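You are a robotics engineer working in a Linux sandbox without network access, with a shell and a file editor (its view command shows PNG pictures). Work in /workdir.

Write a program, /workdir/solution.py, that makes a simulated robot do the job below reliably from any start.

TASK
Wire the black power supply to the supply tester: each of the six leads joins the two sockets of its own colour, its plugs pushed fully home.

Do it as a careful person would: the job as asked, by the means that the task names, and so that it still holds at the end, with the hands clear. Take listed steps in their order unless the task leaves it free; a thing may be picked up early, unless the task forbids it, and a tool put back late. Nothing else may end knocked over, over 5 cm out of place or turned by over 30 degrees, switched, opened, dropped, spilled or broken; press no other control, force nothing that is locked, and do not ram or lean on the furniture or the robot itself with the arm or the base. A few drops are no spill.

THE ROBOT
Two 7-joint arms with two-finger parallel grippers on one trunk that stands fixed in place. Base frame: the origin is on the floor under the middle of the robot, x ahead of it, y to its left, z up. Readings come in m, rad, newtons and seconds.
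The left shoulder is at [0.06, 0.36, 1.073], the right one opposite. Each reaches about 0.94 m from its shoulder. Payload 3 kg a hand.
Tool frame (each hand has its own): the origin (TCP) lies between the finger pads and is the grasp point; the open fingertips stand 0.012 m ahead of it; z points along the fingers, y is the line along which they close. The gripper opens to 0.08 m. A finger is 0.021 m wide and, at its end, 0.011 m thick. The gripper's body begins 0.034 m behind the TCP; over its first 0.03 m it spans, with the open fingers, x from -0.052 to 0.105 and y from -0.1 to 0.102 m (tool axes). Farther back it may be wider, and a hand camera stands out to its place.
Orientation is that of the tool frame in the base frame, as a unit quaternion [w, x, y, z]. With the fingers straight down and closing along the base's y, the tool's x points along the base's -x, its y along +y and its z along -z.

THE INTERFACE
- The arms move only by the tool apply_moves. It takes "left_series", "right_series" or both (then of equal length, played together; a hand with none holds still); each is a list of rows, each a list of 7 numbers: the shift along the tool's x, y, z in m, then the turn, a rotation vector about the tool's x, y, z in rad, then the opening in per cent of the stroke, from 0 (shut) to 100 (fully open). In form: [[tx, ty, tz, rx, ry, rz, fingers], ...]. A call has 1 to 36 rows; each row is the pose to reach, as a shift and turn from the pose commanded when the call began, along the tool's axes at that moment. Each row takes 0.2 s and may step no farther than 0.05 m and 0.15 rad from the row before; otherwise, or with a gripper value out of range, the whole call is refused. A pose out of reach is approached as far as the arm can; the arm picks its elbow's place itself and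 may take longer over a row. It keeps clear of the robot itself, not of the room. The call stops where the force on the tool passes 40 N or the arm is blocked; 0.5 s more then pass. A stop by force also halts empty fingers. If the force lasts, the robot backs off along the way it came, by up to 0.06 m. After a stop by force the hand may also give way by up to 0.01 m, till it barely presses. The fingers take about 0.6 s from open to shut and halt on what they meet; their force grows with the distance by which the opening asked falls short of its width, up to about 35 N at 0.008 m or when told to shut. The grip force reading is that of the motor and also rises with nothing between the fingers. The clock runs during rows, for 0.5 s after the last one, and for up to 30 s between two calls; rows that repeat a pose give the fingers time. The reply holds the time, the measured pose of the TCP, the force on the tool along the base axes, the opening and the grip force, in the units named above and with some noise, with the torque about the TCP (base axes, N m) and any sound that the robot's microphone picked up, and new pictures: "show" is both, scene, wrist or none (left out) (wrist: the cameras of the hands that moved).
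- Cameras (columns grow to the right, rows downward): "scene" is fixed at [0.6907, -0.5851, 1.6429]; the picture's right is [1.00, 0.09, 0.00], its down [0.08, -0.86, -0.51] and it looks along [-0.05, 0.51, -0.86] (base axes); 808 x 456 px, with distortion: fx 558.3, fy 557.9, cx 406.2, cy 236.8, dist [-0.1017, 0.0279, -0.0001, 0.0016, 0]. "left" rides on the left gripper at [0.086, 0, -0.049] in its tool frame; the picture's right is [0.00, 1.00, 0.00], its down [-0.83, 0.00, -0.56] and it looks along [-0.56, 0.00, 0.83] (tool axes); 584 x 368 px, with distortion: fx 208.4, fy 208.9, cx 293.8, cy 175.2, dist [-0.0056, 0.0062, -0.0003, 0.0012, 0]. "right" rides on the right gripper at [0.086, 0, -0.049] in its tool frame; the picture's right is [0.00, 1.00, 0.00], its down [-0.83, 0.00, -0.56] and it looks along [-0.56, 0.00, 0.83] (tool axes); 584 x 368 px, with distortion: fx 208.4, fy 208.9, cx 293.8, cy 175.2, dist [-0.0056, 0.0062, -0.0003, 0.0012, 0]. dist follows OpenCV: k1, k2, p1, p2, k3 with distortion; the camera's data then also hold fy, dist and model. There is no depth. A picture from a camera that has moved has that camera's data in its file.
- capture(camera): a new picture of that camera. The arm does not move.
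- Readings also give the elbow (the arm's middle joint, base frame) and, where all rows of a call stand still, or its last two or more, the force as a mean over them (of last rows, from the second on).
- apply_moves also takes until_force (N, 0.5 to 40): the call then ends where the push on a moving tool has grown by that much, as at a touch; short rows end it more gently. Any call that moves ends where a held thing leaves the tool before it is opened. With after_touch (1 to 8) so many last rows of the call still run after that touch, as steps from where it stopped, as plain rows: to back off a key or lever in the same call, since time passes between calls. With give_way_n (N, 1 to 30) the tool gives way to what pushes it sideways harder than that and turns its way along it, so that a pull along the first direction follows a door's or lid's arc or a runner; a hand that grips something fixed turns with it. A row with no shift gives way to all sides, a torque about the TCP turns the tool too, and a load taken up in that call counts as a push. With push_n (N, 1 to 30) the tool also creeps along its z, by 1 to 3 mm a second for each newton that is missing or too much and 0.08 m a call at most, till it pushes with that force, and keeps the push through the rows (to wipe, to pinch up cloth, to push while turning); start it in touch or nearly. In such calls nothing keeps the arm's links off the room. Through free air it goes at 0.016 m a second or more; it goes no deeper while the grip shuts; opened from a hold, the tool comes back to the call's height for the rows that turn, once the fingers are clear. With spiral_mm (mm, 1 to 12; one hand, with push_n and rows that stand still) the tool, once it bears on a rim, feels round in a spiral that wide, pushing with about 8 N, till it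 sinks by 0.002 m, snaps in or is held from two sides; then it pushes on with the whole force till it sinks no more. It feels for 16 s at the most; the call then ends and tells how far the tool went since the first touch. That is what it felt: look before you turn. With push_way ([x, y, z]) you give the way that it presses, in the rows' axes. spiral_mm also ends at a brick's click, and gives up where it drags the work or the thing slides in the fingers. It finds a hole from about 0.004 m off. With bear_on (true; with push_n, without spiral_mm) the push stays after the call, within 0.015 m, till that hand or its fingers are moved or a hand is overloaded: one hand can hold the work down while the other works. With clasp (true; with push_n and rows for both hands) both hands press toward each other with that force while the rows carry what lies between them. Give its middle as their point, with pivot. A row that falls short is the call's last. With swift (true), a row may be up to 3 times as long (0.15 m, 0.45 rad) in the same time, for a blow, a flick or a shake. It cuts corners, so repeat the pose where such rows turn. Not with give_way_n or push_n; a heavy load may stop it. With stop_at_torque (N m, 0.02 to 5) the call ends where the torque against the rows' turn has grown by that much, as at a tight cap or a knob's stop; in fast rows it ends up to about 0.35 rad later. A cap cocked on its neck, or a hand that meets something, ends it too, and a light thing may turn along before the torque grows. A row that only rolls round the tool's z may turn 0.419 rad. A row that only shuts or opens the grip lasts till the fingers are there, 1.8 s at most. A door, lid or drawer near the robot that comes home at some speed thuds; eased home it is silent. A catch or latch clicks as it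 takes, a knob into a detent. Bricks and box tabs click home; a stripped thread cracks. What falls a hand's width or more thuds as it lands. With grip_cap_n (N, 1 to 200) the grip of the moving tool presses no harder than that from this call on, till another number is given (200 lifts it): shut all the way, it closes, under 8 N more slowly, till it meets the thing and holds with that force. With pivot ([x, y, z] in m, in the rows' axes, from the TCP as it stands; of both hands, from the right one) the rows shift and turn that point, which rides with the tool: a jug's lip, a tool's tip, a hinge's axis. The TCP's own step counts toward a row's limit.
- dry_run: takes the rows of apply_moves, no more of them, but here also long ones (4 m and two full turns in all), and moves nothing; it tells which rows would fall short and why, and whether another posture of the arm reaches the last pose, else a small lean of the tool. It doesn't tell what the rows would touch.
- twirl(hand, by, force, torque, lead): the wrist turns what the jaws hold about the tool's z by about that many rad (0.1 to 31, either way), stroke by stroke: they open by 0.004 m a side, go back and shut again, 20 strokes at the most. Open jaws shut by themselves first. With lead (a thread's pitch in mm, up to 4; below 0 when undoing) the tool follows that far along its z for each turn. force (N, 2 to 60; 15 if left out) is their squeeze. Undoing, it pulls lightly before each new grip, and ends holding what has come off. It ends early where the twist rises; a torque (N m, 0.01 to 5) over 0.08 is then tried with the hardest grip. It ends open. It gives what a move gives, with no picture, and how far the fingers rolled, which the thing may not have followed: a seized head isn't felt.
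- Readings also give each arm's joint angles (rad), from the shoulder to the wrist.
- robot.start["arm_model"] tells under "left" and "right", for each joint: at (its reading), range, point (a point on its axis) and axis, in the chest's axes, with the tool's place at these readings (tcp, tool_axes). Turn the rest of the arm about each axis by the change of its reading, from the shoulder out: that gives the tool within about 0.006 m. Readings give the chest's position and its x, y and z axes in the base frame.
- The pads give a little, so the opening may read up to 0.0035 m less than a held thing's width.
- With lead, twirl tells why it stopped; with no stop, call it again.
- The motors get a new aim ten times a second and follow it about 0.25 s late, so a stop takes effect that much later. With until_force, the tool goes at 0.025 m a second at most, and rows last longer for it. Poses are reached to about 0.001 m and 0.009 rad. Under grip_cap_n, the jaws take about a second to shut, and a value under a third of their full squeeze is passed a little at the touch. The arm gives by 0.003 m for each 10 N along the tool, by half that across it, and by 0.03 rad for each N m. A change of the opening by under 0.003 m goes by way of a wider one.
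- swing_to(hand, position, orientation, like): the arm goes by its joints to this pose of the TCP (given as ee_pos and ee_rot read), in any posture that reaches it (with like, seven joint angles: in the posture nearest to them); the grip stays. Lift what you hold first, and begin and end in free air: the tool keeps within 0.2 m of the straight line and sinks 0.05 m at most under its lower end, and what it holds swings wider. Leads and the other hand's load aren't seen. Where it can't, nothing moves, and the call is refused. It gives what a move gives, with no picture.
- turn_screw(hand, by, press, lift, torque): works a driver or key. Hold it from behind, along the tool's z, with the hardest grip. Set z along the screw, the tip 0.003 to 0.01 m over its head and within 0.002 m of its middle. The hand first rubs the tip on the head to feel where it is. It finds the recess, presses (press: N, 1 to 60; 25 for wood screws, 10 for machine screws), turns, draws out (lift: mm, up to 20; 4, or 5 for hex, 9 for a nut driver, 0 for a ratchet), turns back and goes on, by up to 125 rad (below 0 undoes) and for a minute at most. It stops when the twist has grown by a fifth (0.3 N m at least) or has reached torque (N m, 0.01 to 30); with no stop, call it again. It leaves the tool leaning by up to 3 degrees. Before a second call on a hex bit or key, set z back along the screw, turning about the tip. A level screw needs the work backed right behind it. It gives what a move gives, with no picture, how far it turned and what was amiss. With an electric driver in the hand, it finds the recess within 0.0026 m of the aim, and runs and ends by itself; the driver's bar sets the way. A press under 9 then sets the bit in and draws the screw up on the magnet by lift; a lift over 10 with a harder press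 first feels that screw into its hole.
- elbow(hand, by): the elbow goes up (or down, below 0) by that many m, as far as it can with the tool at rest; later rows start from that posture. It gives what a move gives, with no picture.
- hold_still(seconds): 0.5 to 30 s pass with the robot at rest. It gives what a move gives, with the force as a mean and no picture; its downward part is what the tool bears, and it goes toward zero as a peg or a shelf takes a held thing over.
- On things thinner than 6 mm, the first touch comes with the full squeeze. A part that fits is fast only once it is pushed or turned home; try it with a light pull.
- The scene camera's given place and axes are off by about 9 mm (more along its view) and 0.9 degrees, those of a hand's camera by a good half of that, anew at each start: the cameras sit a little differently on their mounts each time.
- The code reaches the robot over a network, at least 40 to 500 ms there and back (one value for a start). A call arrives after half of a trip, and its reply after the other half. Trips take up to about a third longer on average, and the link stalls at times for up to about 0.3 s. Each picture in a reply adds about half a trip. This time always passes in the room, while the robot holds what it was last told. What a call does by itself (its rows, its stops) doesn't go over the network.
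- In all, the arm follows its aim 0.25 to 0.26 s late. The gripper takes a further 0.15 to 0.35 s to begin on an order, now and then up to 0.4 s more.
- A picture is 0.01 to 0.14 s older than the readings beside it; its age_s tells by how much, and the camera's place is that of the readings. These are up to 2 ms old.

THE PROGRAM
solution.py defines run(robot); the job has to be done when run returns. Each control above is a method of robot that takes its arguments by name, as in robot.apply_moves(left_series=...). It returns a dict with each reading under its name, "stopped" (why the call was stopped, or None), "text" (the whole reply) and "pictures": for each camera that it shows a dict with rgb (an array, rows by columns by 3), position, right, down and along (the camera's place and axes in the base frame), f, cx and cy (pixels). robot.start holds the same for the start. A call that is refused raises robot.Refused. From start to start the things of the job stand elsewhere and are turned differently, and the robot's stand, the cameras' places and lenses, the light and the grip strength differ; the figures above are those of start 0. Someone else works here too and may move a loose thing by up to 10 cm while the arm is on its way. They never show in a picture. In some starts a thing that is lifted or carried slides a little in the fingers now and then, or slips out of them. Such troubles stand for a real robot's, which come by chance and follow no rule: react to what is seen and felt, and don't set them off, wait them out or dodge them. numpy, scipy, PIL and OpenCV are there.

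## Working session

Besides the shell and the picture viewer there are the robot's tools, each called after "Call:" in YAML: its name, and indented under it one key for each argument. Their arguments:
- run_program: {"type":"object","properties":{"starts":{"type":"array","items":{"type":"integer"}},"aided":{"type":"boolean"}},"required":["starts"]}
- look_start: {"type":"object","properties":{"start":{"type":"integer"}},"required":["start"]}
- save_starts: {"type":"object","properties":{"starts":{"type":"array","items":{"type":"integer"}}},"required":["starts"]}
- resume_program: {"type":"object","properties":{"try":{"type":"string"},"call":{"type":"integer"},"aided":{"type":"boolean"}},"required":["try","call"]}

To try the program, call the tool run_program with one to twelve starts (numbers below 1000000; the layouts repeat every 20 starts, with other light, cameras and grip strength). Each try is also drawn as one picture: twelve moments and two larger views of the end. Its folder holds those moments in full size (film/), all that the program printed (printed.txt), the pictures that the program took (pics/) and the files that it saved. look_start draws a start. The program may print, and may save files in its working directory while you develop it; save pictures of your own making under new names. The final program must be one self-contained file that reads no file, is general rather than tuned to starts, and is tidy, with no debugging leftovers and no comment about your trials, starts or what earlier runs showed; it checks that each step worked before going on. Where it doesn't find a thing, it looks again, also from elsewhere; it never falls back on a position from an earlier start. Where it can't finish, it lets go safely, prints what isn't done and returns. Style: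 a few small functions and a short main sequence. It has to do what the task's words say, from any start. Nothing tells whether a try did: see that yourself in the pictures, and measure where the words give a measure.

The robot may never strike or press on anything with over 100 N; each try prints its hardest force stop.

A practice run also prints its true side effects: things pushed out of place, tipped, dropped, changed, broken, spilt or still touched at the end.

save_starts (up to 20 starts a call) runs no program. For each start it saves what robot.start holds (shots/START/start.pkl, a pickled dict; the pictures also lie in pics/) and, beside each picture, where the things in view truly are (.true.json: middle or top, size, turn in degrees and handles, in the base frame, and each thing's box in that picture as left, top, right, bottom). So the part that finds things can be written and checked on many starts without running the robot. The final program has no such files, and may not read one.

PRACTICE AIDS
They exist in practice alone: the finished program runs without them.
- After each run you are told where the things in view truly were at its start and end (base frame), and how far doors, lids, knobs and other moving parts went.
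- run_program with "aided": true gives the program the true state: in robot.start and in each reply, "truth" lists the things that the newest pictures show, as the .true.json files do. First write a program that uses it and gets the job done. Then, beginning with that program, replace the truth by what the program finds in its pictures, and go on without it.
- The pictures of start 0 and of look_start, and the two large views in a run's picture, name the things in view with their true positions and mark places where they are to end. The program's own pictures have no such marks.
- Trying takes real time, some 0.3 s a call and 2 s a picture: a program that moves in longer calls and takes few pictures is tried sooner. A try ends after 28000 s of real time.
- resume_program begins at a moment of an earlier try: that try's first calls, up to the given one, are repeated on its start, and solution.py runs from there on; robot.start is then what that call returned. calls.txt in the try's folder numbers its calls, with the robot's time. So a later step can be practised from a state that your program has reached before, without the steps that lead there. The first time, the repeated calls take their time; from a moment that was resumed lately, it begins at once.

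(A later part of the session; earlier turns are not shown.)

```bash
cd /workdir; for r in runs/022_*; do echo "== $r"; grep -E "DELTA|pushed|rocked|DODGE|ELBOW|TOPPLE|SETBACK|CRASH|PICK" $r/notes.txt | sed -E 's/\[[0-9]+ ([0-9]+) v[0-9]+\]/\1/' | awk '/PICK/{printf "%s %s %s %s\n",$1,$2,$3,$4; next} {print}' | cut -c1-170; done
```

```text
== runs/022_start1
74 PICK white tester
88 DELTA white 20
129 pushed False [-0.0056  0.0013  0.0051 -0.0098  0.0027 -0.0249] [ -7.4697 -14.7208   6.    ]
130 rocked False (0, 0, 0) [-0.0046  0.001   0.0055 -0.0086  0.0221 -0.0242] [-26.5778  -5.4203   8.4   ]
132 rocked False (0.1, 0, 0) [-0.0028  0.0011  0.0063 -0.0058 -0.0745 -0.0328] [-30.3249  -5.7804   8.1   ]
134 rocked False (0.12, 0, 0) [-0.0014  0.0013  0.0051  0.0001 -0.2028 -0.0315] [-30.9579  -7.6907   6.    ]
137 rocked False (-0.2, 0, 0) [-0.001   0.0014  0.0037  0.004  -0.0157 -0.0123] [-28.7574 -12.5659   2.1   ]
139 rocked False (-0.04, 0, 0.003) [-0.0016  0.0016  0.0038  0.0008  0.0287 -0.016 ] [-29.2471 -15.6073  -4.1   ]
140 rocked False (0, 0, 0.003) [-0.0019  0.0017  0.004  -0.0005  0.0366 -0.0236] [-29.3231 -12.5669  -6.7   ]
142 rocked False (0.02, 0.06, -0.005) [-0.0017  0.0016  0.0041  0.0054  0.0119  0.0165] [-28.905   -9.0306   3.9   ]
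144 rocked False (0, -0.12, 0) [-0.0026  0.0013  0.0042 -0.0131  0.0106 -0.0666] [-31.803  -9.672   2.3  ]
146 rocked False (0, 0.06, 0) [-0.0022  0.0012  0.0044 -0.0062  0.0223 -0.0328] [-27.8427  -9.948    1.7   ]
155 SETBACK the left arm was stopped: stopped in row 1 (left hand): the force on the tool changed by as much as was asked; the commanded pose now lies on the row's line, 
200 PICK white supply
212 DELTA white 8
236 pushed True [ 0.0039  0.0024  0.001   0.0055  0.0287 -0.0172] [-0.1474 -0.1352  0.9   ]
354 PICK white tester
369 DODGE 0.0443 0.0005
371 DELTA white -8
398 pushed True [-0.0003 -0.0004  0.001  -0.0049  0.042  -0.0065] [-0.5073  1.0548  1.1   ]
539 PICK purple tester
552 DELTA purple 20
584 pushed False [-0.0031 -0.0015  0.0027  0.0029  0.055   0.0041] [-2.271   1.4009  1.4   ]
585 rocked False (0, 0, 0) [-0.0028 -0.0017  0.0026  0.0045  0.0716  0.0075] [-22.5322   7.7872   4.4   ]
587 rocked False (0.1, 0, 0) [-0.0017 -0.0019  0.0019  0.0077 -0.0278  0.0094] [-24.5832   7.8459   4.4   ]
589 rocked False (0.12, 0, 0) [ 0.0002 -0.002   0.0009  0.003  -0.1503  0.0081] [-24.5823   7.7044   0.8   ]
592 rocked False (-0.2, 0, 0) [-0.0012 -0.0019  0.0013  0.0066  0.0398  0.0085] [-24.0878   7.7781   0.2   ]
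593 rocked False (-0.04, 0, 0.003) [-0.0016 -0.002   0.0012  0.0068  0.0838  0.0093] [-24.0183   7.9906  -2.7   ]
595 rocked False (0, 0, 0.003) [-0.0016 -0.002   0.0012  0.0068  0.0838  0.0093] [-23.5188   7.2157  -7.2   ]
597 rocked False (0.02, 0.06, -0.005) [-0.0019 -0.0021  0.0014  0.0103  0.0636  0.0572] [-21.6695   5.3881  -0.4   ]
598 rocked False (0, -0.12, 0) [-0.002  -0.0018  0.0012  0.0068  0.0567 -0.0245] [-22.3013   4.6065  -0.9   ]
600 rocked False (0, 0.06, 0) [-0.0016 -0.002   0.0013  0.0071  0.0753  0.0036] [-24.3012   7.9889  -0.1   ]
631 SETBACK the right arm was stopped: stopped in row 5 (right hand): the force on the tool changed by as much as was asked; the commanded pose now lies on the row's line
656 PICK purple supply
669 DELTA purple 12
718 pushed False [-0.0046  0.0026  0.003   0.0104  0.0093 -0.0048] [-9.9769 -1.2931 -5.5   ]
720 rocked False (0, 0, 0) [-0.0028  0.0042  0.0024  0.0135  0.0143 -0.0001] [-21.2697   2.8652  -4.5   ]
722 rocked False (0.1, 0, 0) [-0.002   0.0041  0.002   0.009  -0.0847 -0.0032] [-25.7191   3.9484  -4.    ]
724 rocked True (0.12, 0, 0) [-0.001   0.0042  0.0022  0.0089 -0.2066 -0.0034] [-23.2453   3.7237  -4.    ]
763 PICK purple tester
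776 DELTA purple 12
808 pushed False [-0.0059 -0.0006  0.0024 -0.0031  0.0393 -0.0221] [ 0.0011  0.4243 -0.7   ]
808 CRASH limit
== runs/022_start11
281 PICK purple tester
298 DODGE 0.0226 0.0002
300 DELTA purple 20
327 pushed False [-0.0058 -0.0001  0.0041  0.0033  0.0576 -0.018 ] [-2.1232  0.2684 -0.2   ]
328 rocked False (0, 0, 0) [-0.0024 -0.0021  0.004   0.0036  0.0685 -0.0187] [-17.1375   3.7022   3.2   ]
330 rocked False (0.1, 0, 0) [ 0.0041 -0.0045  0.0038  0.0018 -0.0283 -0.0267] [-23.5552   1.1838   0.7   ]
332 rocked False (0.12, 0, 0) [ 0.006  -0.0044  0.0029  0.002  -0.1466 -0.0228] [-23.8987  -0.3035  -0.3   ]
335 rocked False (-0.2, 0, 0) [ 0.0048 -0.0048  0.0031 -0.0007  0.0371 -0.0009] [-25.0974  -0.8066   0.1   ]
337 rocked False (-0.04, 0, 0.003) [ 0.0048 -0.0047  0.0032 -0.0016  0.0688  0.018 ] [-24.0912  -3.204   -5.    ]
338 rocked False (0, 0, 0.003) [ 0.0048 -0.0043  0.0046  0.0001  0.0754  0.013 ] [-22.9627  -2.7721  -6.8   ]
340 rocked False (0.02, 0.06, -0.005) [ 0.005  -0.0048  0.0035 -0.0004  0.0735  0.0294] [-24.5375   0.0457  -1.7   ]
342 rocked False (0, -0.12, 0) [ 0.0047 -0.0035  0.0037  0.0074  0.0322 -0.0053] [-2.9707  0.1213  0.7   ]
343 rocked False (0, 0.06, 0) [ 0.0052 -0.0042  0.0038  0.0146  0.0446  0.0543] [-22.8865   6.8453   5.5   ]
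371 SETBACK the right arm was stopped: stopped in row 5 (right hand): the force on the tool changed by as much as was asked; the commanded pose now lies on the row's line
404 PICK purple tester
418 DELTA purple -8
426 SETBACK the right arm was stopped: stopped in row 2 (right hand): the held thing left the tool; the commanded pose is now the measured one 
460 PICK purple tester
477 DODGE 0.0226 0.0009
479 DELTA purple 20
523 pushed False [-0.0045 -0.0006  0.0046  0.0153  0.0376  0.0044] [-10.3722   4.0642  -1.9   ]
525 rocked False (0, 0, 0) [-0.0033 -0.0008  0.0051  0.0122  0.0485 -0.    ] [-25.9355   9.9485   3.5   ]
527 rocked False (0.1, 0, 0) [-0.0026 -0.0014  0.0056  0.0116 -0.0537  0.0074] [-24.9958   7.8044   3.3   ]
529 rocked False (0.12, 0, 0) [-0.0015 -0.0014  0.0055  0.0078 -0.1727  0.0023] [-23.9572   6.8604   2.    ]
532 rocked False (-0.2, 0, 0) [-0.0031 -0.0015  0.0059  0.0118  0.0217  0.0004] [-24.2866   4.8877   1.7   ]
533 rocked False (-0.04, 0, 0.003) [-0.0035 -0.0015  0.0059  0.0111  0.0669 -0.    ] [-22.393    4.2064  -2.7   ]
535 rocked False (0, 0, 0.003) [-0.0034 -0.0014  0.006   0.0101  0.0695 -0.0003] [-23.2936   5.0057  -4.7   ]
537 rocked False (0.02, 0.06, -0.005) [-0.004  -0.0016  0.0061  0.0122  0.0444  0.0528] [-22.363    5.4789   0.6   ]
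539 rocked False (0, -0.12, 0) [-0.0039 -0.0012  0.0059  0.0159  0.0398 -0.0363] [-24.486    8.4289   1.3   ]
541 rocked False (0, 0.06, 0) [-0.0036 -0.0013  0.0061  0.0147  0.0432 -0.0013] [-25.5124   6.8971   0.2   ]
568 SETBACK the right arm was stopped: stopped in row 4 (right hand): the force on the tool changed by as much as was asked; the commanded pose now lies on the row's line
651 PICK purple tester
652 SETBACK the purple plug is not where it was 
686 PICK purple tester
702 DELTA purple 12
755 pushed False [-0.0046 -0.0008  0.0028  0.0115  0.085   0.0332] [-1.9792  0.0533 -0.1   ]
757 rocked False (0, 0, 0) [-0.0045 -0.001   0.0028  0.015   0.0945  0.0352] [-25.3255  10.4432   5.1   ]
759 rocked False (0.1, 0, 0) [-0.0037 -0.0012  0.0023  0.015   0.0048  0.0339] [-23.327    8.4795   4.    ]
761 rocked False (0.12, 0, 0) [-0.0022 -0.0011  0.0017  0.0141 -0.1217  0.0296] [-24.798    9.0143   2.3   ]
763 rocked False (-0.2, 0, 0) [-0.0041 -0.0011  0.0021  0.0182  0.0695  0.0254] [-21.9209   8.1588   2.4   ]
765 rocked False (-0.04, 0, 0.003) [-0.0043 -0.0011  0.0022  0.018   0.0971  0.0202] [-23.778   10.1186  -2.4   ]
767 rocked False (0, 0, 0.003) [-0.0044 -0.0012  0.0022  0.0176  0.0998  0.0174] [-25.7074   9.3924  -5.5   ]
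768 rocked False (0.02, 0.06, -0.005) [-0.0047 -0.0014  0.0021  0.0135  0.079   0.0753] [-24.3968   8.1547   1.2   ]
771 rocked False (0, -0.12, 0) [-0.0045 -0.001   0.0023  0.0157  0.0993 -0.01  ] [-22.7843   7.6161   1.4   ]
772 rocked False (0, 0.06, 0) [-0.0043 -0.0011  0.0026  0.0154  0.095   0.0269] [-24.6722  11.0623   3.    ]
802 pushed False [-0.0045 -0.0007  0.0028  0.0181  0.0584  0.025 ] [-0.6641 -1.0436 -0.5   ]
802 CRASH limit
== runs/022_start13
85 PICK purple tester
97 DELTA purple -8
129 pushed True [-0.0018 -0.0003 -0.0002  0.0048  0.026  -0.0103] [0.0692 1.3983 0.5   ]
149 PICK purple supply
160 DELTA purple 20
190 pushed False [ 0.01   -0.0021  0.0024 -0.0282  0.0749 -0.0102] [-1.4337  0.7379  0.9   ]
191 rocked False (0, 0, 0) [ 0.0111 -0.0022  0.0035 -0.0287  0.0882 -0.0146] [-22.8403   2.7019   1.2   ]
193 rocked False (0.1, 0, 0) [ 0.0125 -0.0024  0.0043 -0.032  -0.0113 -0.0161] [-23.5747   3.4704   2.9   ]
196 rocked False (0.12, 0, 0) [ 0.0133 -0.0026  0.0043 -0.0301 -0.1281 -0.0193] [-22.3496   2.9236   2.4   ]
198 rocked False (-0.2, 0, 0) [ 0.0129 -0.0015  0.0048 -0.0299  0.0591 -0.0078] [-23.601    4.0699   4.4   ]
200 rocked False (-0.04, 0, 0.003) [ 0.0129 -0.0012  0.0051 -0.0273  0.1068 -0.0054] [-24.5264   4.6299  -1.9   ]
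201 rocked False (0, 0, 0.003) [ 0.0134 -0.0007  0.0076 -0.0256  0.1113 -0.0064] [-24.5658   5.529   -4.6   ]
203 rocked False (0.02, 0.06, -0.005) [ 0.0135 -0.0019  0.0056 -0.028   0.0866  0.0427] [-23.8481   2.8579   4.1   ]
205 rocked False (0, -0.12, 0) [ 0.0122 -0.0014  0.0056 -0.0258  0.0835 -0.0637] [-25.061    5.4072   4.3   ]
207 rocked False (0, 0.06, 0) [ 0.0131 -0.0013  0.0054 -0.0255  0.0883 -0.005 ] [-24.7472   2.8184   3.7   ]
239 SETBACK the left arm was stopped: stopped in row 4 (left hand): the force on the tool changed by as much as was asked; the commanded pose now lies on the row's line, 
259 PICK purple supply
272 DELTA purple -16
314 pushed False [-0.001  -0.0022  0.0081 -0.005   0.0076  0.0096] [-7.9849  4.1294 -7.6   ]
315 rocked True (0, 0, 0) [ 0.0017 -0.0031  0.0093 -0.0055  0.0103  0.0007] [-23.3789   5.7861  -3.6   ]
366 SETBACK the fingers missed the yellow cable 
446 PICK yellow tester
461 DELTA yellow 12
492 pushed False [-0.0048 -0.0004  0.0024  0.0075  0.0496  0.0035] [-1.513  -0.2256  0.1   ]
494 rocked False (0, 0, 0) [-0.001  -0.0004  0.0028  0.0087  0.0626 -0.005 ] [-18.3232   2.0072  -0.7   ]
496 rocked True (0.1, 0, 0) [ 0.0086  0.0004  0.0023  0.0073 -0.0359 -0.0033] [-20.1666   3.1997  -4.3   ]
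518 PICK yellow supply
531 DELTA yellow -16
594 SETBACK the left arm was stopped: stopped in row 3 (left hand): the force on the tool changed by as much as was asked; the commanded pose now lies on the row's line, 
618 PICK yellow supply
632 DELTA yellow 12
685 pushed False [-0.0027 -0.0022  0.0022  0.0131  0.0424  0.0027] [-8.2981  0.1759 -1.3   ]
687 rocked False (0, 0, 0) [-0.0015 -0.0023  0.0033  0.0137  0.0524 -0.0045] [-23.063    1.9892  -1.8   ]
689 rocked False (0.1, 0, 0) [ 0.0004 -0.0027  0.0038  0.0156 -0.0454  0.0007] [-21.5655   1.8574  -1.6   ]
691 rocked True (0.12, 0, 0) [ 0.002  -0.0024  0.003   0.0114 -0.1661 -0.0044] [-21.7697   1.6617  -5.3   ]
812 PICK blue supply
812 CRASH limit
== runs/022_start16
144 PICK purple supply
159 DELTA purple 16
198 pushed False [-0.0057 -0.0019  0.0027  0.001   0.08    0.0147] [-1.7989  0.1187  0.    ]
200 rocked False (0, 0, 0) [-0.0056 -0.0018  0.0029  0.0002  0.0975  0.0071] [-22.676    2.4352  -2.9   ]
202 rocked False (0.1, 0, 0) [-0.0046 -0.0017  0.0022 -0.002  -0.0044  0.0023] [-22.376    2.4321  -2.7   ]
204 rocked True (0.12, 0, 0) [-0.0014 -0.0014  0.0027  0.0049 -0.1316  0.0072] [-22.4501   4.933   -3.1   ]
253 SETBACK the fingers missed the purple cable 
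388 PICK purple tester
405 DODGE 0.0221 0.0037
407 DELTA purple 16
443 pushed False [-0.0064 -0.0004  0.0033 -0.0043  0.0247  0.0103] [-1.6987  0.1203 -0.8   ]
445 rocked False (0, 0, 0) [-0.0015 -0.0014  0.0039 -0.0079  0.0423  0.002 ] [-16.8322  -2.5995  -0.7   ]
447 rocked False (0.1, 0, 0) [ 0.0093 -0.0025  0.0046 -0.0142 -0.0527 -0.0039] [-21.3796  -6.5456  -0.6   ]
449 rocked False (0.12, 0, 0) [ 0.0111 -0.0024  0.0069 -0.012  -0.1677 -0.009 ] [-24.1603  -4.9123   1.    ]
452 rocked False (-0.2, 0, 0) [ 0.0109 -0.0024  0.0076 -0.0147  0.0118  0.0105] [-24.2662  -5.4111   1.9   ]
453 rocked False (-0.04, 0, 0.003) [ 0.0109 -0.0014  0.0083  0.0007  0.0422  0.0248] [-23.2009  -8.324   -2.9   ]
455 rocked False (0, 0, 0.003) [ 0.0111 -0.0011  0.0095  0.0032  0.0494  0.0211] [-23.9271 -10.5155  -5.8   ]
457 rocked False (0.02, 0.06, -0.005) [ 0.0116 -0.0012  0.0088 -0.0094  0.0423  0.0514] [-23.9792   1.886    3.9   ]
459 rocked False (0, -0.12, 0) [ 0.0114  0.0007  0.0094  0.005   0.022  -0.0136] [-23.8579  -4.7159   1.2   ]
460 rocked False (0, 0.06, 0) [ 0.0117  0.0009  0.0092 -0.0029  0.0412  0.0107] [-23.7494   4.3835   4.7   ]
499 SETBACK the left arm was stopped: stopped in row 4 (left hand): the force on the tool changed by as much as was asked; the commanded pose now lies on the row's line, 
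526 PICK purple tester
546 SETBACK the fingers closed to 0.0261 m on the purple plug 
572 PICK purple tester
588 SETBACK the fingers closed to 0.0257 m on the purple plug 
642 ELBOW 0.0574
643 ELBOW then -0.0305 0.0037 [-0.1  0.2  0.3  2.1 -0.4  0.9 -1. ]
660 PICK purple tester
677 SETBACK the fingers closed to 0.0252 m on the purple plug 
706 PICK purple tester
723 SETBACK the fingers closed to 0.0260 m on the purple plug 
770 SETBACK the fingers missed the purple cable 
805 CRASH limit
== runs/022_start18
136 PICK purple supply
151 DELTA purple -12
182 pushed False [ 0.0149 -0.003  -0.0002  0.025   0.0524 -0.0074] [-0.5656 -0.0082  0.3   ]
183 rocked True (0, 0, 0) [ 0.0154 -0.0031 -0.0002  0.0238  0.0638 -0.0028] [-24.0699   1.7716   4.9   ]
230 PICK purple tester
245 DELTA purple 12
273 pushed False [-0.086   0.0016  0.0633 -0.0118 -0.0367 -0.0061] [-0.0671  0.2133 -0.4   ]
294 pushed False [-0.091   0.0005  0.063  -0.0051 -0.038   0.0013] [-0.3454  0.5007 -0.9   ]
311 SETBACK the purple plug does not latch in the tester 
354 PICK purple tester
369 DELTA purple 16
404 pushed False [-0.0051 -0.0008  0.0032 -0.0056  0.035  -0.0074] [-1.7086 -0.6786 -0.4   ]
406 rocked False (0, 0, 0) [-0.0023 -0.002   0.0032 -0.0065  0.0491 -0.0074] [-18.5434   3.3512   0.3   ]
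408 rocked False (0.1, 0, 0) [-0.0011 -0.0021  0.0024 -0.0066 -0.0494 -0.0118] [-22.9798   4.4863   0.1   ]
411 rocked True (0.12, 0, 0) [ 0.0017 -0.0021  0.0013 -0.0032 -0.1696 -0.0105] [-21.7744   4.6783   0.1   ]
511 PICK yellow tester
527 DELTA yellow -16
563 pushed False [-0.0051 -0.0003 -0.0053  0.0045  0.0387 -0.0132] [-0.5273  1.1498  0.2   ]
565 rocked False (0, 0, 0) [-0.0038 -0.0008 -0.0049  0.0032  0.044  -0.0163] [-20.8839   5.9382   3.6   ]
567 rocked False (0.1, 0, 0) [-0.0025 -0.0008 -0.005   0.0063 -0.0484 -0.0094] [-25.4514   6.8701   6.9   ]
570 rocked False (0.12, 0, 0) [-0.0031 -0.0008 -0.0056  0.0026 -0.1633 -0.0105] [-23.6139   6.8083   4.6   ]
573 rocked False (-0.2, 0, 0) [-0.003  -0.0008 -0.0049  0.007   0.0223 -0.0156] [-22.1798   5.2742   4.3   ]
574 rocked True (-0.04, 0, 0.003) [-0.0019 -0.0008 -0.0045  0.0032  0.0646 -0.0169] [-24.3492   5.984    0.5   ]
610 PICK yellow supply
625 DELTA yellow 12
665 pushed False [0.0022 0.0023 0.0015 0.016  0.038  0.0173] [-1.0588 -1.0672  0.7   ]
666 rocked False (0, 0, 0) [0.0035 0.0024 0.0015 0.0178 0.0526 0.0188] [-23.0466  -0.3257   2.7   ]
668 rocked True (0.1, 0, 0) [ 0.0052  0.0025  0.0007  0.018  -0.0416  0.0114] [-23.982  -1.684   1.2  ]
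801 CRASH limit
== runs/022_start19
73 PICK white tester
87 DELTA white 12
118 pushed False [ 0.0026  0.001   0.0022  0.0047  0.0657 -0.0174] [-1.5769  0.3368 -0.6   ]
119 rocked False (0, 0, 0) [ 0.0027  0.0009  0.0021  0.0064  0.0739 -0.0196] [-27.3403   5.129    0.1   ]
121 rocked False (0.1, 0, 0) [ 0.0031  0.0012  0.0022  0.0055 -0.014  -0.0183] [-29.6197   6.6305  -0.8   ]
123 rocked False (0.12, 0, 0) [ 0.004   0.0011  0.0018  0.0084 -0.1343 -0.0166] [-28.89     6.2463   0.6   ]
126 rocked False (-0.2, 0, 0) [ 0.0028  0.0014  0.0019  0.012   0.0562 -0.0166] [-30.816    6.4928   1.    ]
127 rocked False (-0.04, 0, 0.003) [ 0.0026  0.0014  0.0019  0.0097  0.0773 -0.0195] [-30.1556   2.2804  -7.5   ]
129 rocked False (0, 0, 0.003) [ 0.0028  0.0008  0.0037  0.0086  0.0865 -0.0186] [-29.076   -0.5629 -10.3   ]
131 rocked False (0.02, 0.06, -0.005) [ 0.0027  0.0001  0.0023  0.0017  0.0694 -0.0005] [-29.6627   6.1323  -2.3   ]
133 rocked False (0, -0.12, 0) [ 0.0016  0.0001  0.0023  0.0051  0.0716 -0.0593] [-30.6187   2.9627  -2.8   ]
134 rocked False (0, 0.06, 0) [ 0.0023  0.0002  0.0029  0.0025  0.0801 -0.0214] [-29.5364   3.8731  -2.8   ]
144 SETBACK the left arm was stopped: stopped in row 1 (left hand): the force on the tool changed by as much as was asked; the commanded pose now lies on the row's line, 
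173 PICK white supply
186 DELTA white 8
222 pushed True [-0.      0.0002  0.0003  0.0058  0.0386 -0.0031] [-1.8391  0.5638  0.1   ]
340 PICK white tester
353 DELTA white -8
379 pushed True [ 0.0015  0.0001  0.0019 -0.0199  0.0303  0.0002] [0.6963 0.1877 2.2   ]
467 PICK purple supply
478 SETBACK the fingers came down on something 
530 PICK purple supply
541 SETBACK the fingers came down on something 
624 PICK purple supply
636 DELTA purple 12
671 pushed True [-0.0016  0.0032 -0.0028  0.0015  0.0514  0.0016] [-1.412  -0.5711 -0.5   ]
711 PICK purple tester
724 DELTA purple 12
751 pushed False [-0.0403  0.003   0.0629 -0.0057 -0.0191 -0.0025] [-0.1215 -0.292   0.1   ]
772 pushed False [-0.0414  0.0008  0.0611 -0.0116 -0.0252 -0.006 ] [0. 0. 0.]
787 SETBACK the purple plug does not latch in the tester 
801 CRASH limit
== runs/022_start2
181 PICK purple supply
192 DELTA purple 20
229 pushed False [ 0.0117 -0.0024  0.0027 -0.0196  0.0731  0.0015] [-2.4585  0.8282  0.2   ]
230 rocked False (0, 0, 0) [ 0.0129 -0.0026  0.0031 -0.0196  0.0842  0.0026] [-22.011    2.7124   6.5   ]
232 rocked False (0.1, 0, 0) [ 0.0136 -0.0028  0.0032 -0.02   -0.0143  0.0057] [-23.5028   2.3892   5.    ]
234 rocked False (0.12, 0, 0) [ 0.0148 -0.003   0.0028 -0.0175 -0.1337  0.0022] [-24.6888   3.1914   4.7   ]
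237 rocked False (-0.2, 0, 0) [ 0.0135 -0.0019  0.0029 -0.0169  0.0624  0.0076] [-22.5708   3.0067   4.    ]
238 rocked False (-0.04, 0, 0.003) [ 0.0134 -0.0019  0.0032 -0.0185  0.1031  0.0116] [-23.8808   4.6602  -1.2   ]
240 rocked False (0, 0, 0.003) [ 0.0139 -0.0015  0.0049 -0.0144  0.1104  0.0081] [-22.0629   3.6329  -3.7   ]
242 rocked False (0.02, 0.06, -0.005) [ 0.0142 -0.0026  0.0036 -0.0169  0.0879  0.0572] [-24.8879   3.832    4.2   ]
244 rocked False (0, -0.12, 0) [ 0.0131 -0.0016  0.0037 -0.0167  0.0817 -0.0459] [-24.2473   4.0311   2.7   ]
246 rocked False (0, 0.06, 0) [ 0.0138 -0.0018  0.0036 -0.0183  0.0836  0.0048] [-24.2184   5.445    3.4   ]
280 SETBACK the right arm was stopped: stopped in row 4 (right hand): the force on the tool changed by as much as was asked; the commanded pose now lies on the row's line
304 PICK purple tester
318 DELTA purple -16
357 pushed True [-0.     -0.0015  0.0029  0.0067  0.0445 -0.0019] [ 0.1419  0.1409 -0.1   ]
379 PICK purple supply
392 DELTA purple -12
434 pushed False [-0.002  -0.003   0.0047 -0.0056  0.0122  0.0041] [-10.2069   0.0132   3.    ]
436 rocked True (0, 0, 0) [ 0.0001 -0.0027  0.0048 -0.0038  0.0161  0.0038] [-20.8496   3.8851   6.9   ]
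520 PICK yellow supply
533 DELTA yellow 16
570 pushed False [ 0.0051  0.0038  0.0003  0.0207  0.0389 -0.0004] [-0.6533 -0.1524 -0.5   ]
572 rocked False (0, 0, 0) [ 0.0051  0.0039  0.0004  0.0215  0.0498 -0.0011] [-22.4768   3.4354   3.5   ]
573 rocked False (0.1, 0, 0) [ 0.0059  0.0038 -0.0005  0.0153 -0.0502  0.0003] [-25.5864   4.3632   3.    ]
575 rocked False (0.12, 0, 0) [ 0.007   0.0037 -0.0011  0.0165 -0.1667 -0.0003] [-23.7528   5.7553   2.3   ]
578 rocked False (-0.2, 0, 0) [ 0.0057  0.0038 -0.0006  0.0216  0.0257 -0.0095] [-23.901    1.8633   1.7   ]
580 rocked False (-0.04, 0, 0.003) [ 0.0051  0.0037 -0.0005  0.026   0.0729 -0.0025] [-25.3077   2.775   -3.4   ]
581 rocked False (0, 0, 0.003) [ 0.0056  0.0037  0.0018  0.0258  0.0757 -0.0053] [-23.5148   2.9637  -4.5   ]
583 rocked False (0.02, 0.06, -0.005) [ 0.0045  0.0034 -0.0006  0.02    0.0539  0.0458] [-24.6036   2.7096   0.5   ]
585 rocked False (0, -0.12, 0) [ 0.006   0.0038 -0.0004  0.0168  0.0546 -0.0598] [-25.0754   3.7476   0.3   ]
586 rocked False (0, 0.06, 0) [ 0.0056  0.0038 -0.0004  0.0177  0.0458 -0.0105] [-22.0921   3.7548  -1.4   ]
610 SETBACK the right arm was stopped: stopped in row 1 (right hand): the force on the tool changed by as much as was asked; the commanded pose now lies on the row's line
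644 PICK yellow supply
657 DELTA yellow 8
693 pushed False [ 0.0215  0.008   0.0009  0.0251  0.0397 -0.0259] [-1.7488 -0.801   0.4   ]
694 rocked False (0, 0, 0) [ 0.0218  0.008   0.0009  0.0277  0.0504 -0.0309] [-25.9757   6.4003   4.6   ]
696 rocked False (0.1, 0, 0) [ 0.022   0.0078  0.0009  0.0209 -0.0495 -0.0301] [-24.6175   5.9817   3.5   ]
698 rocked False (0.12, 0, 0) [ 0.0227  0.0077  0.0008  0.0202 -0.1661 -0.0292] [-24.3129   5.7038   3.5   ]
701 rocked False (-0.2, 0, 0) [ 0.0221  0.0078  0.0011  0.0294  0.0248 -0.0367] [-23.5925   5.3419   4.5   ]
702 rocked False (-0.04, 0, 0.003) [ 0.0217  0.0078  0.0009  0.0317  0.0742 -0.0328] [-23.6505   3.983   -2.1   ]
704 rocked False (0, 0, 0.003) [ 0.0219  0.0077  0.0021  0.0299  0.0801 -0.0324] [-22.9867   2.9833  -5.    ]
706 rocked False (0.02, 0.06, -0.005) [0.0209 0.0077 0.0008 0.025  0.052  0.0175] [-25.3392   5.6225   3.    ]
708 rocked False (0, -0.12, 0) [ 0.0227  0.0078  0.0008  0.0234  0.0488 -0.0876] [-23.7038   5.1479   1.    ]
709 rocked False (0, 0.06, 0) [ 0.0222  0.0079  0.0006  0.0247  0.0444 -0.0409] [-25.3952   5.3453   2.4   ]
750 SETBACK the right arm was stopped: stopped in row 4 (right hand): the force on the tool changed by as much as was asked; the commanded pose now lies on the row's line
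802 CRASH limit
== runs/022_start3
119 PICK purple supply
133 DELTA purple 20
178 pushed False [-0.0033  0.001   0.0102 -0.008   0.0081  0.0012] [-6.0825  1.1238 -6.8   ]
179 rocked False (0, 0, 0) [-0.0003  0.0004  0.0115 -0.0051  0.0137 -0.0007] [-18.6704   2.2395  -1.6   ]
181 rocked False (0.1, 0, 0) [ 0.0002  0.0004  0.0118 -0.0094 -0.0817  0.0027] [-23.1989   4.6381  -2.2   ]
184 rocked False (0.12, 0, 0) [ 0.0037  0.      0.0139 -0.0047 -0.2028  0.0029] [-22.8417   1.7394   2.    ]
186 rocked False (-0.2, 0, 0) [ 0.006  -0.0001  0.0153 -0.0028 -0.0098  0.0042] [-23.0527   0.8199   5.7   ]
188 rocked False (-0.04, 0, 0.003) [ 0.0093 -0.      0.017  -0.0044  0.0333  0.0017] [-18.9492  -1.0135   1.4   ]
189 rocked False (0, 0, 0.003) [ 0.013  -0.0003  0.0191 -0.0023  0.0346  0.0042] [-20.3664   1.3889   2.7   ]
191 rocked False (0.02, 0.06, -0.005) [ 0.0134 -0.      0.0197 -0.0156  0.013   0.0457] [-25.5315   3.9988  14.5   ]
193 rocked False (0, -0.12, 0) [ 0.0133 -0.0013  0.0199 -0.0004  0.0168 -0.0468] [-22.7674  -1.1597  13.1   ]
195 rocked False (0, 0.06, 0) [ 0.0144 -0.0005  0.0198 -0.0016  0.0185  0.0022] [-26.0935   1.0282  14.4   ]
221 SETBACK the purple plug sits askew in the fingers 
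339 PICK purple supply
353 DELTA purple -16
395 pushed False [-0.0055  0.0013  0.0028  0.0034 -0.0092 -0.0107] [-8.2749 -5.3005  8.3   ]
396 rocked False (0, 0, 0) [-0.0043  0.0023  0.0023  0.004  -0.0052 -0.0067] [-22.4869  -2.6794  10.5   ]
398 rocked True (0.1, 0, 0) [-0.0008  0.0034  0.0011 -0.0012 -0.1066 -0.0093] [-24.0414   0.5738   5.9   ]
439 PICK purple tester
452 DELTA purple -16
480 pushed False [ 0.0124 -0.0028 -0.0001  0.0125  0.0594  0.0003] [ 3.2054 -1.4337  0.    ]
481 rocked False (0, 0, 0) [ 0.0158 -0.0039 -0.0004  0.016   0.0543  0.0132] [-21.2195   0.2255   2.    ]
483 rocked False (0.1, 0, 0) [ 0.0158 -0.0042 -0.0005  0.0117 -0.0146  0.0079] [-26.2321   4.1054   4.2   ]
485 rocked False (0.12, 0, 0) [ 0.0157 -0.0045  0.0002 -0.0003 -0.1429  0.0033] [-25.4465   3.623    6.6   ]
488 rocked True (-0.2, 0, 0) [ 0.0173 -0.0041  0.0006  0.005   0.0378  0.021 ] [-22.8582   0.9771   4.7   ]
658 PICK yellow tester
671 DELTA yellow -8
696 pushed True [ 0.0002  0.0006  0.0006 -0.0038  0.0242  0.0004] [-0.3533  1.1555  1.6   ]
736 PICK yellow supply
749 DELTA yellow -8
790 pushed True [ 0.0003  0.0009 -0.0001  0.0004  0.0172  0.0058] [-0.7083 -0.5642  0.7   ]
802 CRASH limit
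== runs/022_start7
122 PICK purple supply
135 DELTA purple 16
180 pushed False [-0.005   0.0026  0.0041 -0.0227  0.0661 -0.0039] [-6.9927 -4.4669 -4.7   ]
181 rocked False (0, 0, 0) [-0.0047  0.0026  0.0037 -0.0221  0.079  -0.0027] [-22.3401  -2.5842  -2.8   ]
183 rocked False (0.1, 0, 0) [-0.0033  0.0027  0.0032 -0.0224 -0.0259 -0.0047] [-20.2904  -2.0857  -5.9   ]
185 rocked True (0.12, 0, 0) [ 0.0003  0.0025  0.0041 -0.0255 -0.1492 -0.0055] [-24.5352  -0.8202  -5.1   ]
225 PICK purple tester
238 DELTA purple 8
265 pushed False [-0.0033  0.0006 -0.0015 -0.      0.0415  0.0116] [ 0.1502  0.4212 -1.3   ]
267 rocked True (0, 0, 0) [ 0.0009 -0.0016 -0.0018  0.0002  0.0482  0.0128] [-18.0571   2.3537   2.4   ]
384 PICK yellow tester
398 DELTA yellow -16
435 pushed False [-0.0047  0.0007 -0.0017 -0.0042  0.0293 -0.019 ] [-0.4464 -0.5484  0.7   ]
436 rocked False (0, 0, 0) [-0.0037  0.0003 -0.0016 -0.0006  0.034  -0.0161] [-21.1009   3.2452   3.2   ]
438 rocked False (0.1, 0, 0) [-0.0032  0.0005 -0.0019 -0.0054 -0.0592 -0.0151] [-23.2828   3.5442   3.4   ]
440 rocked False (0.12, 0, 0) [-0.0026  0.0001 -0.0015 -0.0011 -0.1695 -0.0139] [-24.7694   3.5326   5.1   ]
443 rocked True (-0.2, 0, 0) [-0.0013  0.     -0.0003 -0.0027  0.017  -0.0188] [-20.3944   3.2171   6.5   ]
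482 PICK yellow supply
493 DELTA yellow 12
545 pushed False [-0.0028  0.0016  0.0047  0.0035  0.0563  0.0078] [-7.9919  1.4763 -5.1   ]
546 rocked False (0, 0, 0) [-0.0017  0.0002  0.0042  0.0005  0.0643  0.0062] [-20.7194   1.0384  -2.3   ]
548 rocked True (0.1, 0, 0) [ 0.0014  0.0002  0.0027  0.0022 -0.033   0.0085] [-21.3549   0.2599  -6.4   ]
696 PICK blue supply
709 DELTA blue 16
761 SETBACK the right arm was stopped: stopped in row 4 (right hand): the force on the tool changed by as much as was asked; the commanded pose now lies on the row's line
794 PICK blue supply
800 CRASH limit
== runs/022_start9
140 PICK purple supply
141 SETBACK the purple plug is not where it was 
202 PICK purple tester
216 DELTA purple 16
260 pushed False [-0.0046 -0.0005  0.0039 -0.0017  0.0359 -0.0007] [-8.62   -0.5436 -2.1   ]
262 rocked False (0, 0, 0) [-0.0001 -0.0023  0.0037 -0.0024  0.043  -0.0036] [-18.4704   0.9465  -0.3   ]
264 rocked False (0.1, 0, 0) [ 0.0023 -0.0028  0.0027  0.001  -0.0568 -0.001 ] [-21.434    0.4812  -2.1   ]
266 rocked True (0.12, 0, 0) [ 0.0039 -0.0028  0.0017  0.0011 -0.1729  0.0008] [-22.9374   1.804   -3.4   ]
294 PICK purple supply
307 DELTA purple 20
350 pushed False [-0.0036 -0.0078 -0.0009 -0.0161  0.0251 -0.0033] [-8.6281 -0.9775 -1.4   ]
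351 rocked False (0, 0, 0) [-0.0027 -0.0075 -0.0013 -0.0158  0.0286  0.0014] [-22.6258   1.1641   1.9   ]
353 rocked False (0.1, 0, 0) [-0.0011 -0.0064 -0.0019 -0.0181 -0.0718  0.0053] [-23.049    1.8718  -1.2   ]
355 rocked False (0.12, 0, 0) [-0.0002 -0.0063 -0.0025 -0.0175 -0.1887  0.0018] [-23.0459   3.9931  -1.5   ]
358 rocked False (-0.2, 0, 0) [-0.0008 -0.0047 -0.0024 -0.0126  0.0062  0.013 ] [-26.1558   4.9875   0.6   ]
360 rocked False (-0.04, 0, 0.003) [-0.0013 -0.0048 -0.0012 -0.0117  0.0552  0.0105] [-25.3787   4.4914  -2.5   ]
361 rocked False (0, 0, 0.003) [-0.0004 -0.0038  0.0015 -0.0116  0.0578  0.0059] [-22.7613   5.2655  -4.1   ]
363 rocked False (0.02, 0.06, -0.005) [-0.0017 -0.0076 -0.0024 -0.0108  0.031   0.0446] [-22.48     4.1337  -2.9   ]
364 rocked False (0, -0.12, 0) [-0.0009 -0.0041 -0.0021 -0.014   0.0276 -0.0324] [-24.4583   5.2679  -3.3   ]
366 rocked False (0, 0.06, 0) [-0.001  -0.0052 -0.0023 -0.0142  0.03    0.0056] [-24.4614   3.1466  -2.8   ]
380 SETBACK the right arm was stopped: stopped in row 1 (right hand): the force on the tool changed by as much as was asked; the commanded pose now lies on the row's line
422 SETBACK no good way shows to get at the purple lead 
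583 PICK purple supply
597 DELTA purple -16
628 pushed True [ 0.0137 -0.0024 -0.0003  0.0006  0.0235 -0.0024] [-1.6241 -0.3636  0.6   ]
721 PICK yellow supply
735 DELTA yellow 12
772 pushed False [ 0.0021  0.0024  0.0024  0.018   0.0665 -0.0006] [-2.6069  0.2323 -0.3   ]
773 rocked False (0, 0, 0) [0.0023 0.0024 0.0024 0.0198 0.0811 0.0009] [-23.0126   2.488    4.2   ]
775 rocked True (0.1, 0, 0) [ 0.0047  0.0022  0.0014  0.015  -0.0205 -0.0005] [-24.6389   0.2508   2.7   ]
801 CRASH limit
```

```bash
cd /workdir; for r in runs/022_*; do echo "== $r"; grep -E "DELTA|\] hold" $r/notes.txt | sed -E 's/\[[0-9]+ ([0-9]+) v[0-9]+\]/\1/' | awk '/DELTA/{d=$3" "$4; n=0; next} {if(n++==0) print d, $0}' | cut -c1-170; done; grep -A14 "PICK purple tester" runs/022_start18/notes.txt | head -18 | cut -c1-200
```

```text
== runs/022_start1
white 20 103 hold 0.9 [ 0.9  0.3 -0.9] [0.5 8.9 0.4] err [-1.6 -0.5 -2.7] -0 tilt 73
white 8 221 hold 0.8193 [-0.7 -0.  -0.1] [ 0.4 -5.4 -1. ] err [-0.7  0.4 -0.1] 1 tilt 84
white -8 383 hold 0.7447 [7.1 1.  1.9] [  0.9 -13.    1.1] err [-7.7 -1.3  1.4] -2 tilt 101
purple 20 568 hold 0.7636 [-0.4 -0.3  0. ] [ 0.   4.  -0.2] err [ 0.9  0.1 -3.7] 1 tilt 72
purple 12 691 hold 0.6981 [-1.1  0.  -1. ] [-0.2  0.3  0.6] err [ 1.2 -0.2 -0.9] -0 tilt 80
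purple 12 787 hold 0.7903 [ 1.2 -0.9 -2.4] [-0.1  8.4 -0.8] err [-0.9  0.9 -1.9] 1 tilt 76
== runs/022_start11
purple 20 309 hold 0.7931 [-0.1 -0.4 -2.6] [0.3 3.6 0.3] err [-0.1 -0.1 -1.8] -0 tilt 75
purple 20 494 hold 0.75 [-0.8 -0.5 -0.2] [0.2 3.9 0.3] err [ 0.5  0.2 -4.4] -1 tilt 73
purple 12 733 hold 0.8772 [-1.3 -0.5 -2.6] [0.1 7.9 0.4] err [ 0.8 -0.  -2.2] 0 tilt 78
== runs/022_start13
purple -8 113 hold 0.7458 [ 0.6  0.6 -2.3] [-0.2 -9.4  0.5] err [-1.5  0.1  2.7] -0 tilt 100
purple 20 175 hold 0.7308 [-0.2 -0.3  1.3] [-0.1 -1.4 -0.9] err [ 0.1  0.2 -2.7] 0 tilt 74
purple -16 286 hold 0.8333 [-0.   0.1 -1.6] [ -0.  -12.3   0.4] err [-0.7 -0.1  3.4] -0 tilt 101
yellow 12 471 hold 0.85 [ 0.5  0.1 -1.3] [-0.   4.3 -1.5] err [-0.6 -0.3 -1.3] 1 tilt 80
yellow -16 556 hold 0.9273 [ 1.3  0.  -1.3] [ -0.2 -17.8   0.5] err [-2.2  0.5  3.9] 0 tilt 109
yellow 12 656 hold 0.8475 [ 0.6 -0.3 -0.3] [-0.1 -2.8 -0.7] err [-0.8 -0.1 -0.7] 1 tilt 79
== runs/022_start16
purple 16 174 hold 0.8276 [-0.3 -0.  -1.3] [0.  2.6 0.2] err [-1.3 -0.5 -1.9] -0 tilt 76
purple 16 425 hold 0.6949 [ 0.6  0.4 -0.5] [ 0.2 -1.1  0.1] err [-1.2 -1.  -2.9] -1 tilt 71
== runs/022_start18
purple -12 168 hold 0.8596 [ 0.9  0.6 -2.6] [ -0.1 -14.2   0.1] err [ 0.2 -0.9  4.4] -1 tilt 104
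purple 12 257 hold 0.85 [ 0.4  0.1 -1.9] [ 0.1  0.8 -0.7] err [ 0.7  0.  -1.3] 0 tilt 79
purple 16 381 hold 0.8852 [ 0.5  0.5 -1.2] [-0.2 -0.5  0.5] err [ 0.5 -0.5 -2.8] 0 tilt 71
yellow -16 542 hold 0.807 [ 0.6  0.5 -5.8] [ -0.  -11.2   0.1] err [-0.2  0.1  5.7] -1 tilt 108
yellow 12 650 hold 0.85 [ 0.5  0.4 -0.9] [-0.   0.7  0.9] err [ 0.8 -0.6 -1.1] 1 tilt 81
== runs/022_start19
white 12 100 hold 0.8667 [ 0.6 -0.   0.2] [ 0.3 -1.9 -0.7] err [-1.5  0.  -0.8] 1 tilt 80
white 8 208 hold 0.8667 [0.5 0.  0.7] [ 0.7 -4.3 -0.6] err [-1.5 -0.1 -0.2] -0 tilt 83
white -8 362 hold 0.8214 [ 1.1 -0.2  5.9] [  0.8 -12.8  -0.7] err [-0.1 -0.1 -2.1] 0 tilt 101
purple 12 649 hold 0.8333 [ 0.1  0.1 -0.6] [-0.1 -3.8 -0.1] err [-1.6  0.3 -1.5] 1 tilt 80
purple 12 734 hold 0.5738 [ 0.6  0.2 -3.4] [0.1 1.8 0. ] err [-2.3  0.1 -1.6] 0 tilt 79
== runs/022_start2
purple 20 212 hold 0.8571 [-0.3 -0.2 -0. ] [-0.2  4.2  0.1] err [ 0.5  0.3 -3.1] 0 tilt 73
purple -16 335 hold 0.6538 [ 0.7 -0.4  0.6] [ 0.  -3.8  0.7] err [0.5 0.4 5.4] -0 tilt 108
purple -12 406 hold 0.7347 [2.  0.2 3.2] [-0.1  2.8  0.3] err [ 0.1 -0.2  4.3] -1 tilt 104
yellow 16 554 hold 0.7917 [-0.2 -0.7  1.7] [ 0.  -0.5 -0.4] err [ 1.  -0.1 -3.1] 0 tilt 77
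yellow 8 677 hold 0.7692 [ 0.3 -0.5  0.9] [ 0.1 -2.8  0.5] err [ 1.4  0.3 -1.2] -1 tilt 84
== runs/022_start3
purple 20 151 hold 0.8667 [ 0.6 -0.6 -1.2] [-0.1  0.6 -0.5] err [-0.2  0.  -2.2] 0 tilt 72
purple -16 367 hold 0.8167 [ 0.1  0.1 -2. ] [-0.1 -0.7 -0.1] err [-0.2 -0.5 -1.5] -0 tilt 74
purple -16 462 hold 0.8235 [-1.  -0.3 -3.6] [  0.1 -16.4  -0.6] err [0.4 0.4 5.6] 0 tilt 107
yellow -8 683 hold 0.8793 [-0.1 -0.2 -1.9] [-0.2 -5.8  0. ] err [1.  0.2 2.6] 1 tilt 93
yellow -8 773 hold 0.9655 [-1.   0.1 -4.2] [-0.2 -3.9  0.1] err [ 1.7 -0.3  3. ] 0 tilt 97
== runs/022_start7
purple 16 152 hold 0.7857 [ 0.3  0.6 -1. ] [-0.1 -2.8  0.1] err [-2.  -0.6 -2. ] -1 tilt 76
purple 8 250 hold 0.5738 [-2.5  0.3 -4.9] [ 0.1  4.9 -0.3] err [-0.6  0.2 -0.7] 0 tilt 83
yellow -16 415 hold 0.8039 [-0.9  0.4 -4.4] [  0.3 -13.5  -0.9] err [-1.6 -0.4  4.1] -1 tilt 109
yellow 12 517 hold 0.9167 [-2.   0.6 -1.8] [0.2 5.5 0.2] err [ 0.2  0.2 -2.4] 0 tilt 79
blue 16 728 hold 0.7895 [ 0.5  0.6 -2.3] [-0.2 -0.7 -0.8] err [-2.9  0.1 -2.2] -0 tilt 76
== runs/022_start9
purple 16 231 hold 0.72 [-0.8  0.3 -2.2] [ 0.  -0.1 -0.6] err [-1.2 -0.5 -2. ] 1 tilt 76
purple 20 322 hold 0.7609 [-2.3  0.2  0.9] [-0.2  6.4 -0.4] err [-0.1 -0.1 -5.7] 0 tilt 80
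purple -16 612 hold 0.7593 [-0.   0.6 -2. ] [ 0.2 -9.   1. ] err [-0.9 -0.2  2.5] -1 tilt 100
yellow 12 756 hold 0.7797 [0.6 0.  0.1] [-0.1 -4.3 -0. ] err [-1.5 -0.  -1.3] 0 tilt 80
[89 230 v28] PICK purple tester 0.0029 [-0.111 -0.016 -1.085] 30 0.0 via [-0.1   -0.113]
[90 231 v29] plug purple 0.7578 0.7857 [-0.1098 -0.0161  0.0066 -0.0536 -0.0777 -1.0614] err [-0.   1.2 -0. ] 0 tilt 89
[96 244 v29] pinch 0.035 True [ 0.0001 -0.0004  0.0003] 0.7567 [-0.5 -0.2  0.6]
[97 245 v29]   width 0.0224 0.023 -0.3926
[97 245 v29] DELTA purple 12
[100 257 v30] sight [ 0.1  0.4 -0.5] 0.0224
[100 257 v30] hold 0.85 [ 0.4  0.1 -1.9] [ 0.1  0.8 -0.7] err [ 0.7  0.  -1.3] 0 tilt 79
[100 257 v30] track tester 100 [ 0.0024 -0.0002 -0.0019]
[102 260 v30] ready [-0.0949  0.0005  0.0634 -0.004  -0.0331 -0.0048] [-0.5 -0.1 -0.8]
[103 273 v30] pushed False [-0.086   0.0016  0.0633 -0.0118 -0.0367 -0.0061] [-0.0671  0.2133 -0.4   ]
[106 277 v31] sight [-0.5  1.  -0.1] 0.0224
[106 277 v31] hold 0.7833 [ 0.2  0.4 -2.7] [ 0.1  2.4 -0.8] err [-0.4  0.1 -1.4] 0 tilt 79
[106 277 v31] track tester 106 [-0.0003  0.0002 -0.0009]
[108 281 v31] ready [-0.1022 -0.0014  0.0629  0.0024 -0.0364  0.0006] [-0.3  1.1 -1. ]
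[109 294 v31] pushed False [-0.091   0.0005  0.063  -0.0051 -0.038   0.0013] [-0.3454  0.5007 -0.9   ]
--
[137 354 v36] PICK purple tester 0.1029 [-0.11  -0.014 -0.806] 35 0.0 via [-0.1   -0.112]
[138 356 v37] plug purple 0.7046 0.5612 [-0.1093 -0.0147  0.0068 -0.0597 -0.0505 -0.8642] err [ 0.4  0.3 -0.9] -0 tilt 85
```

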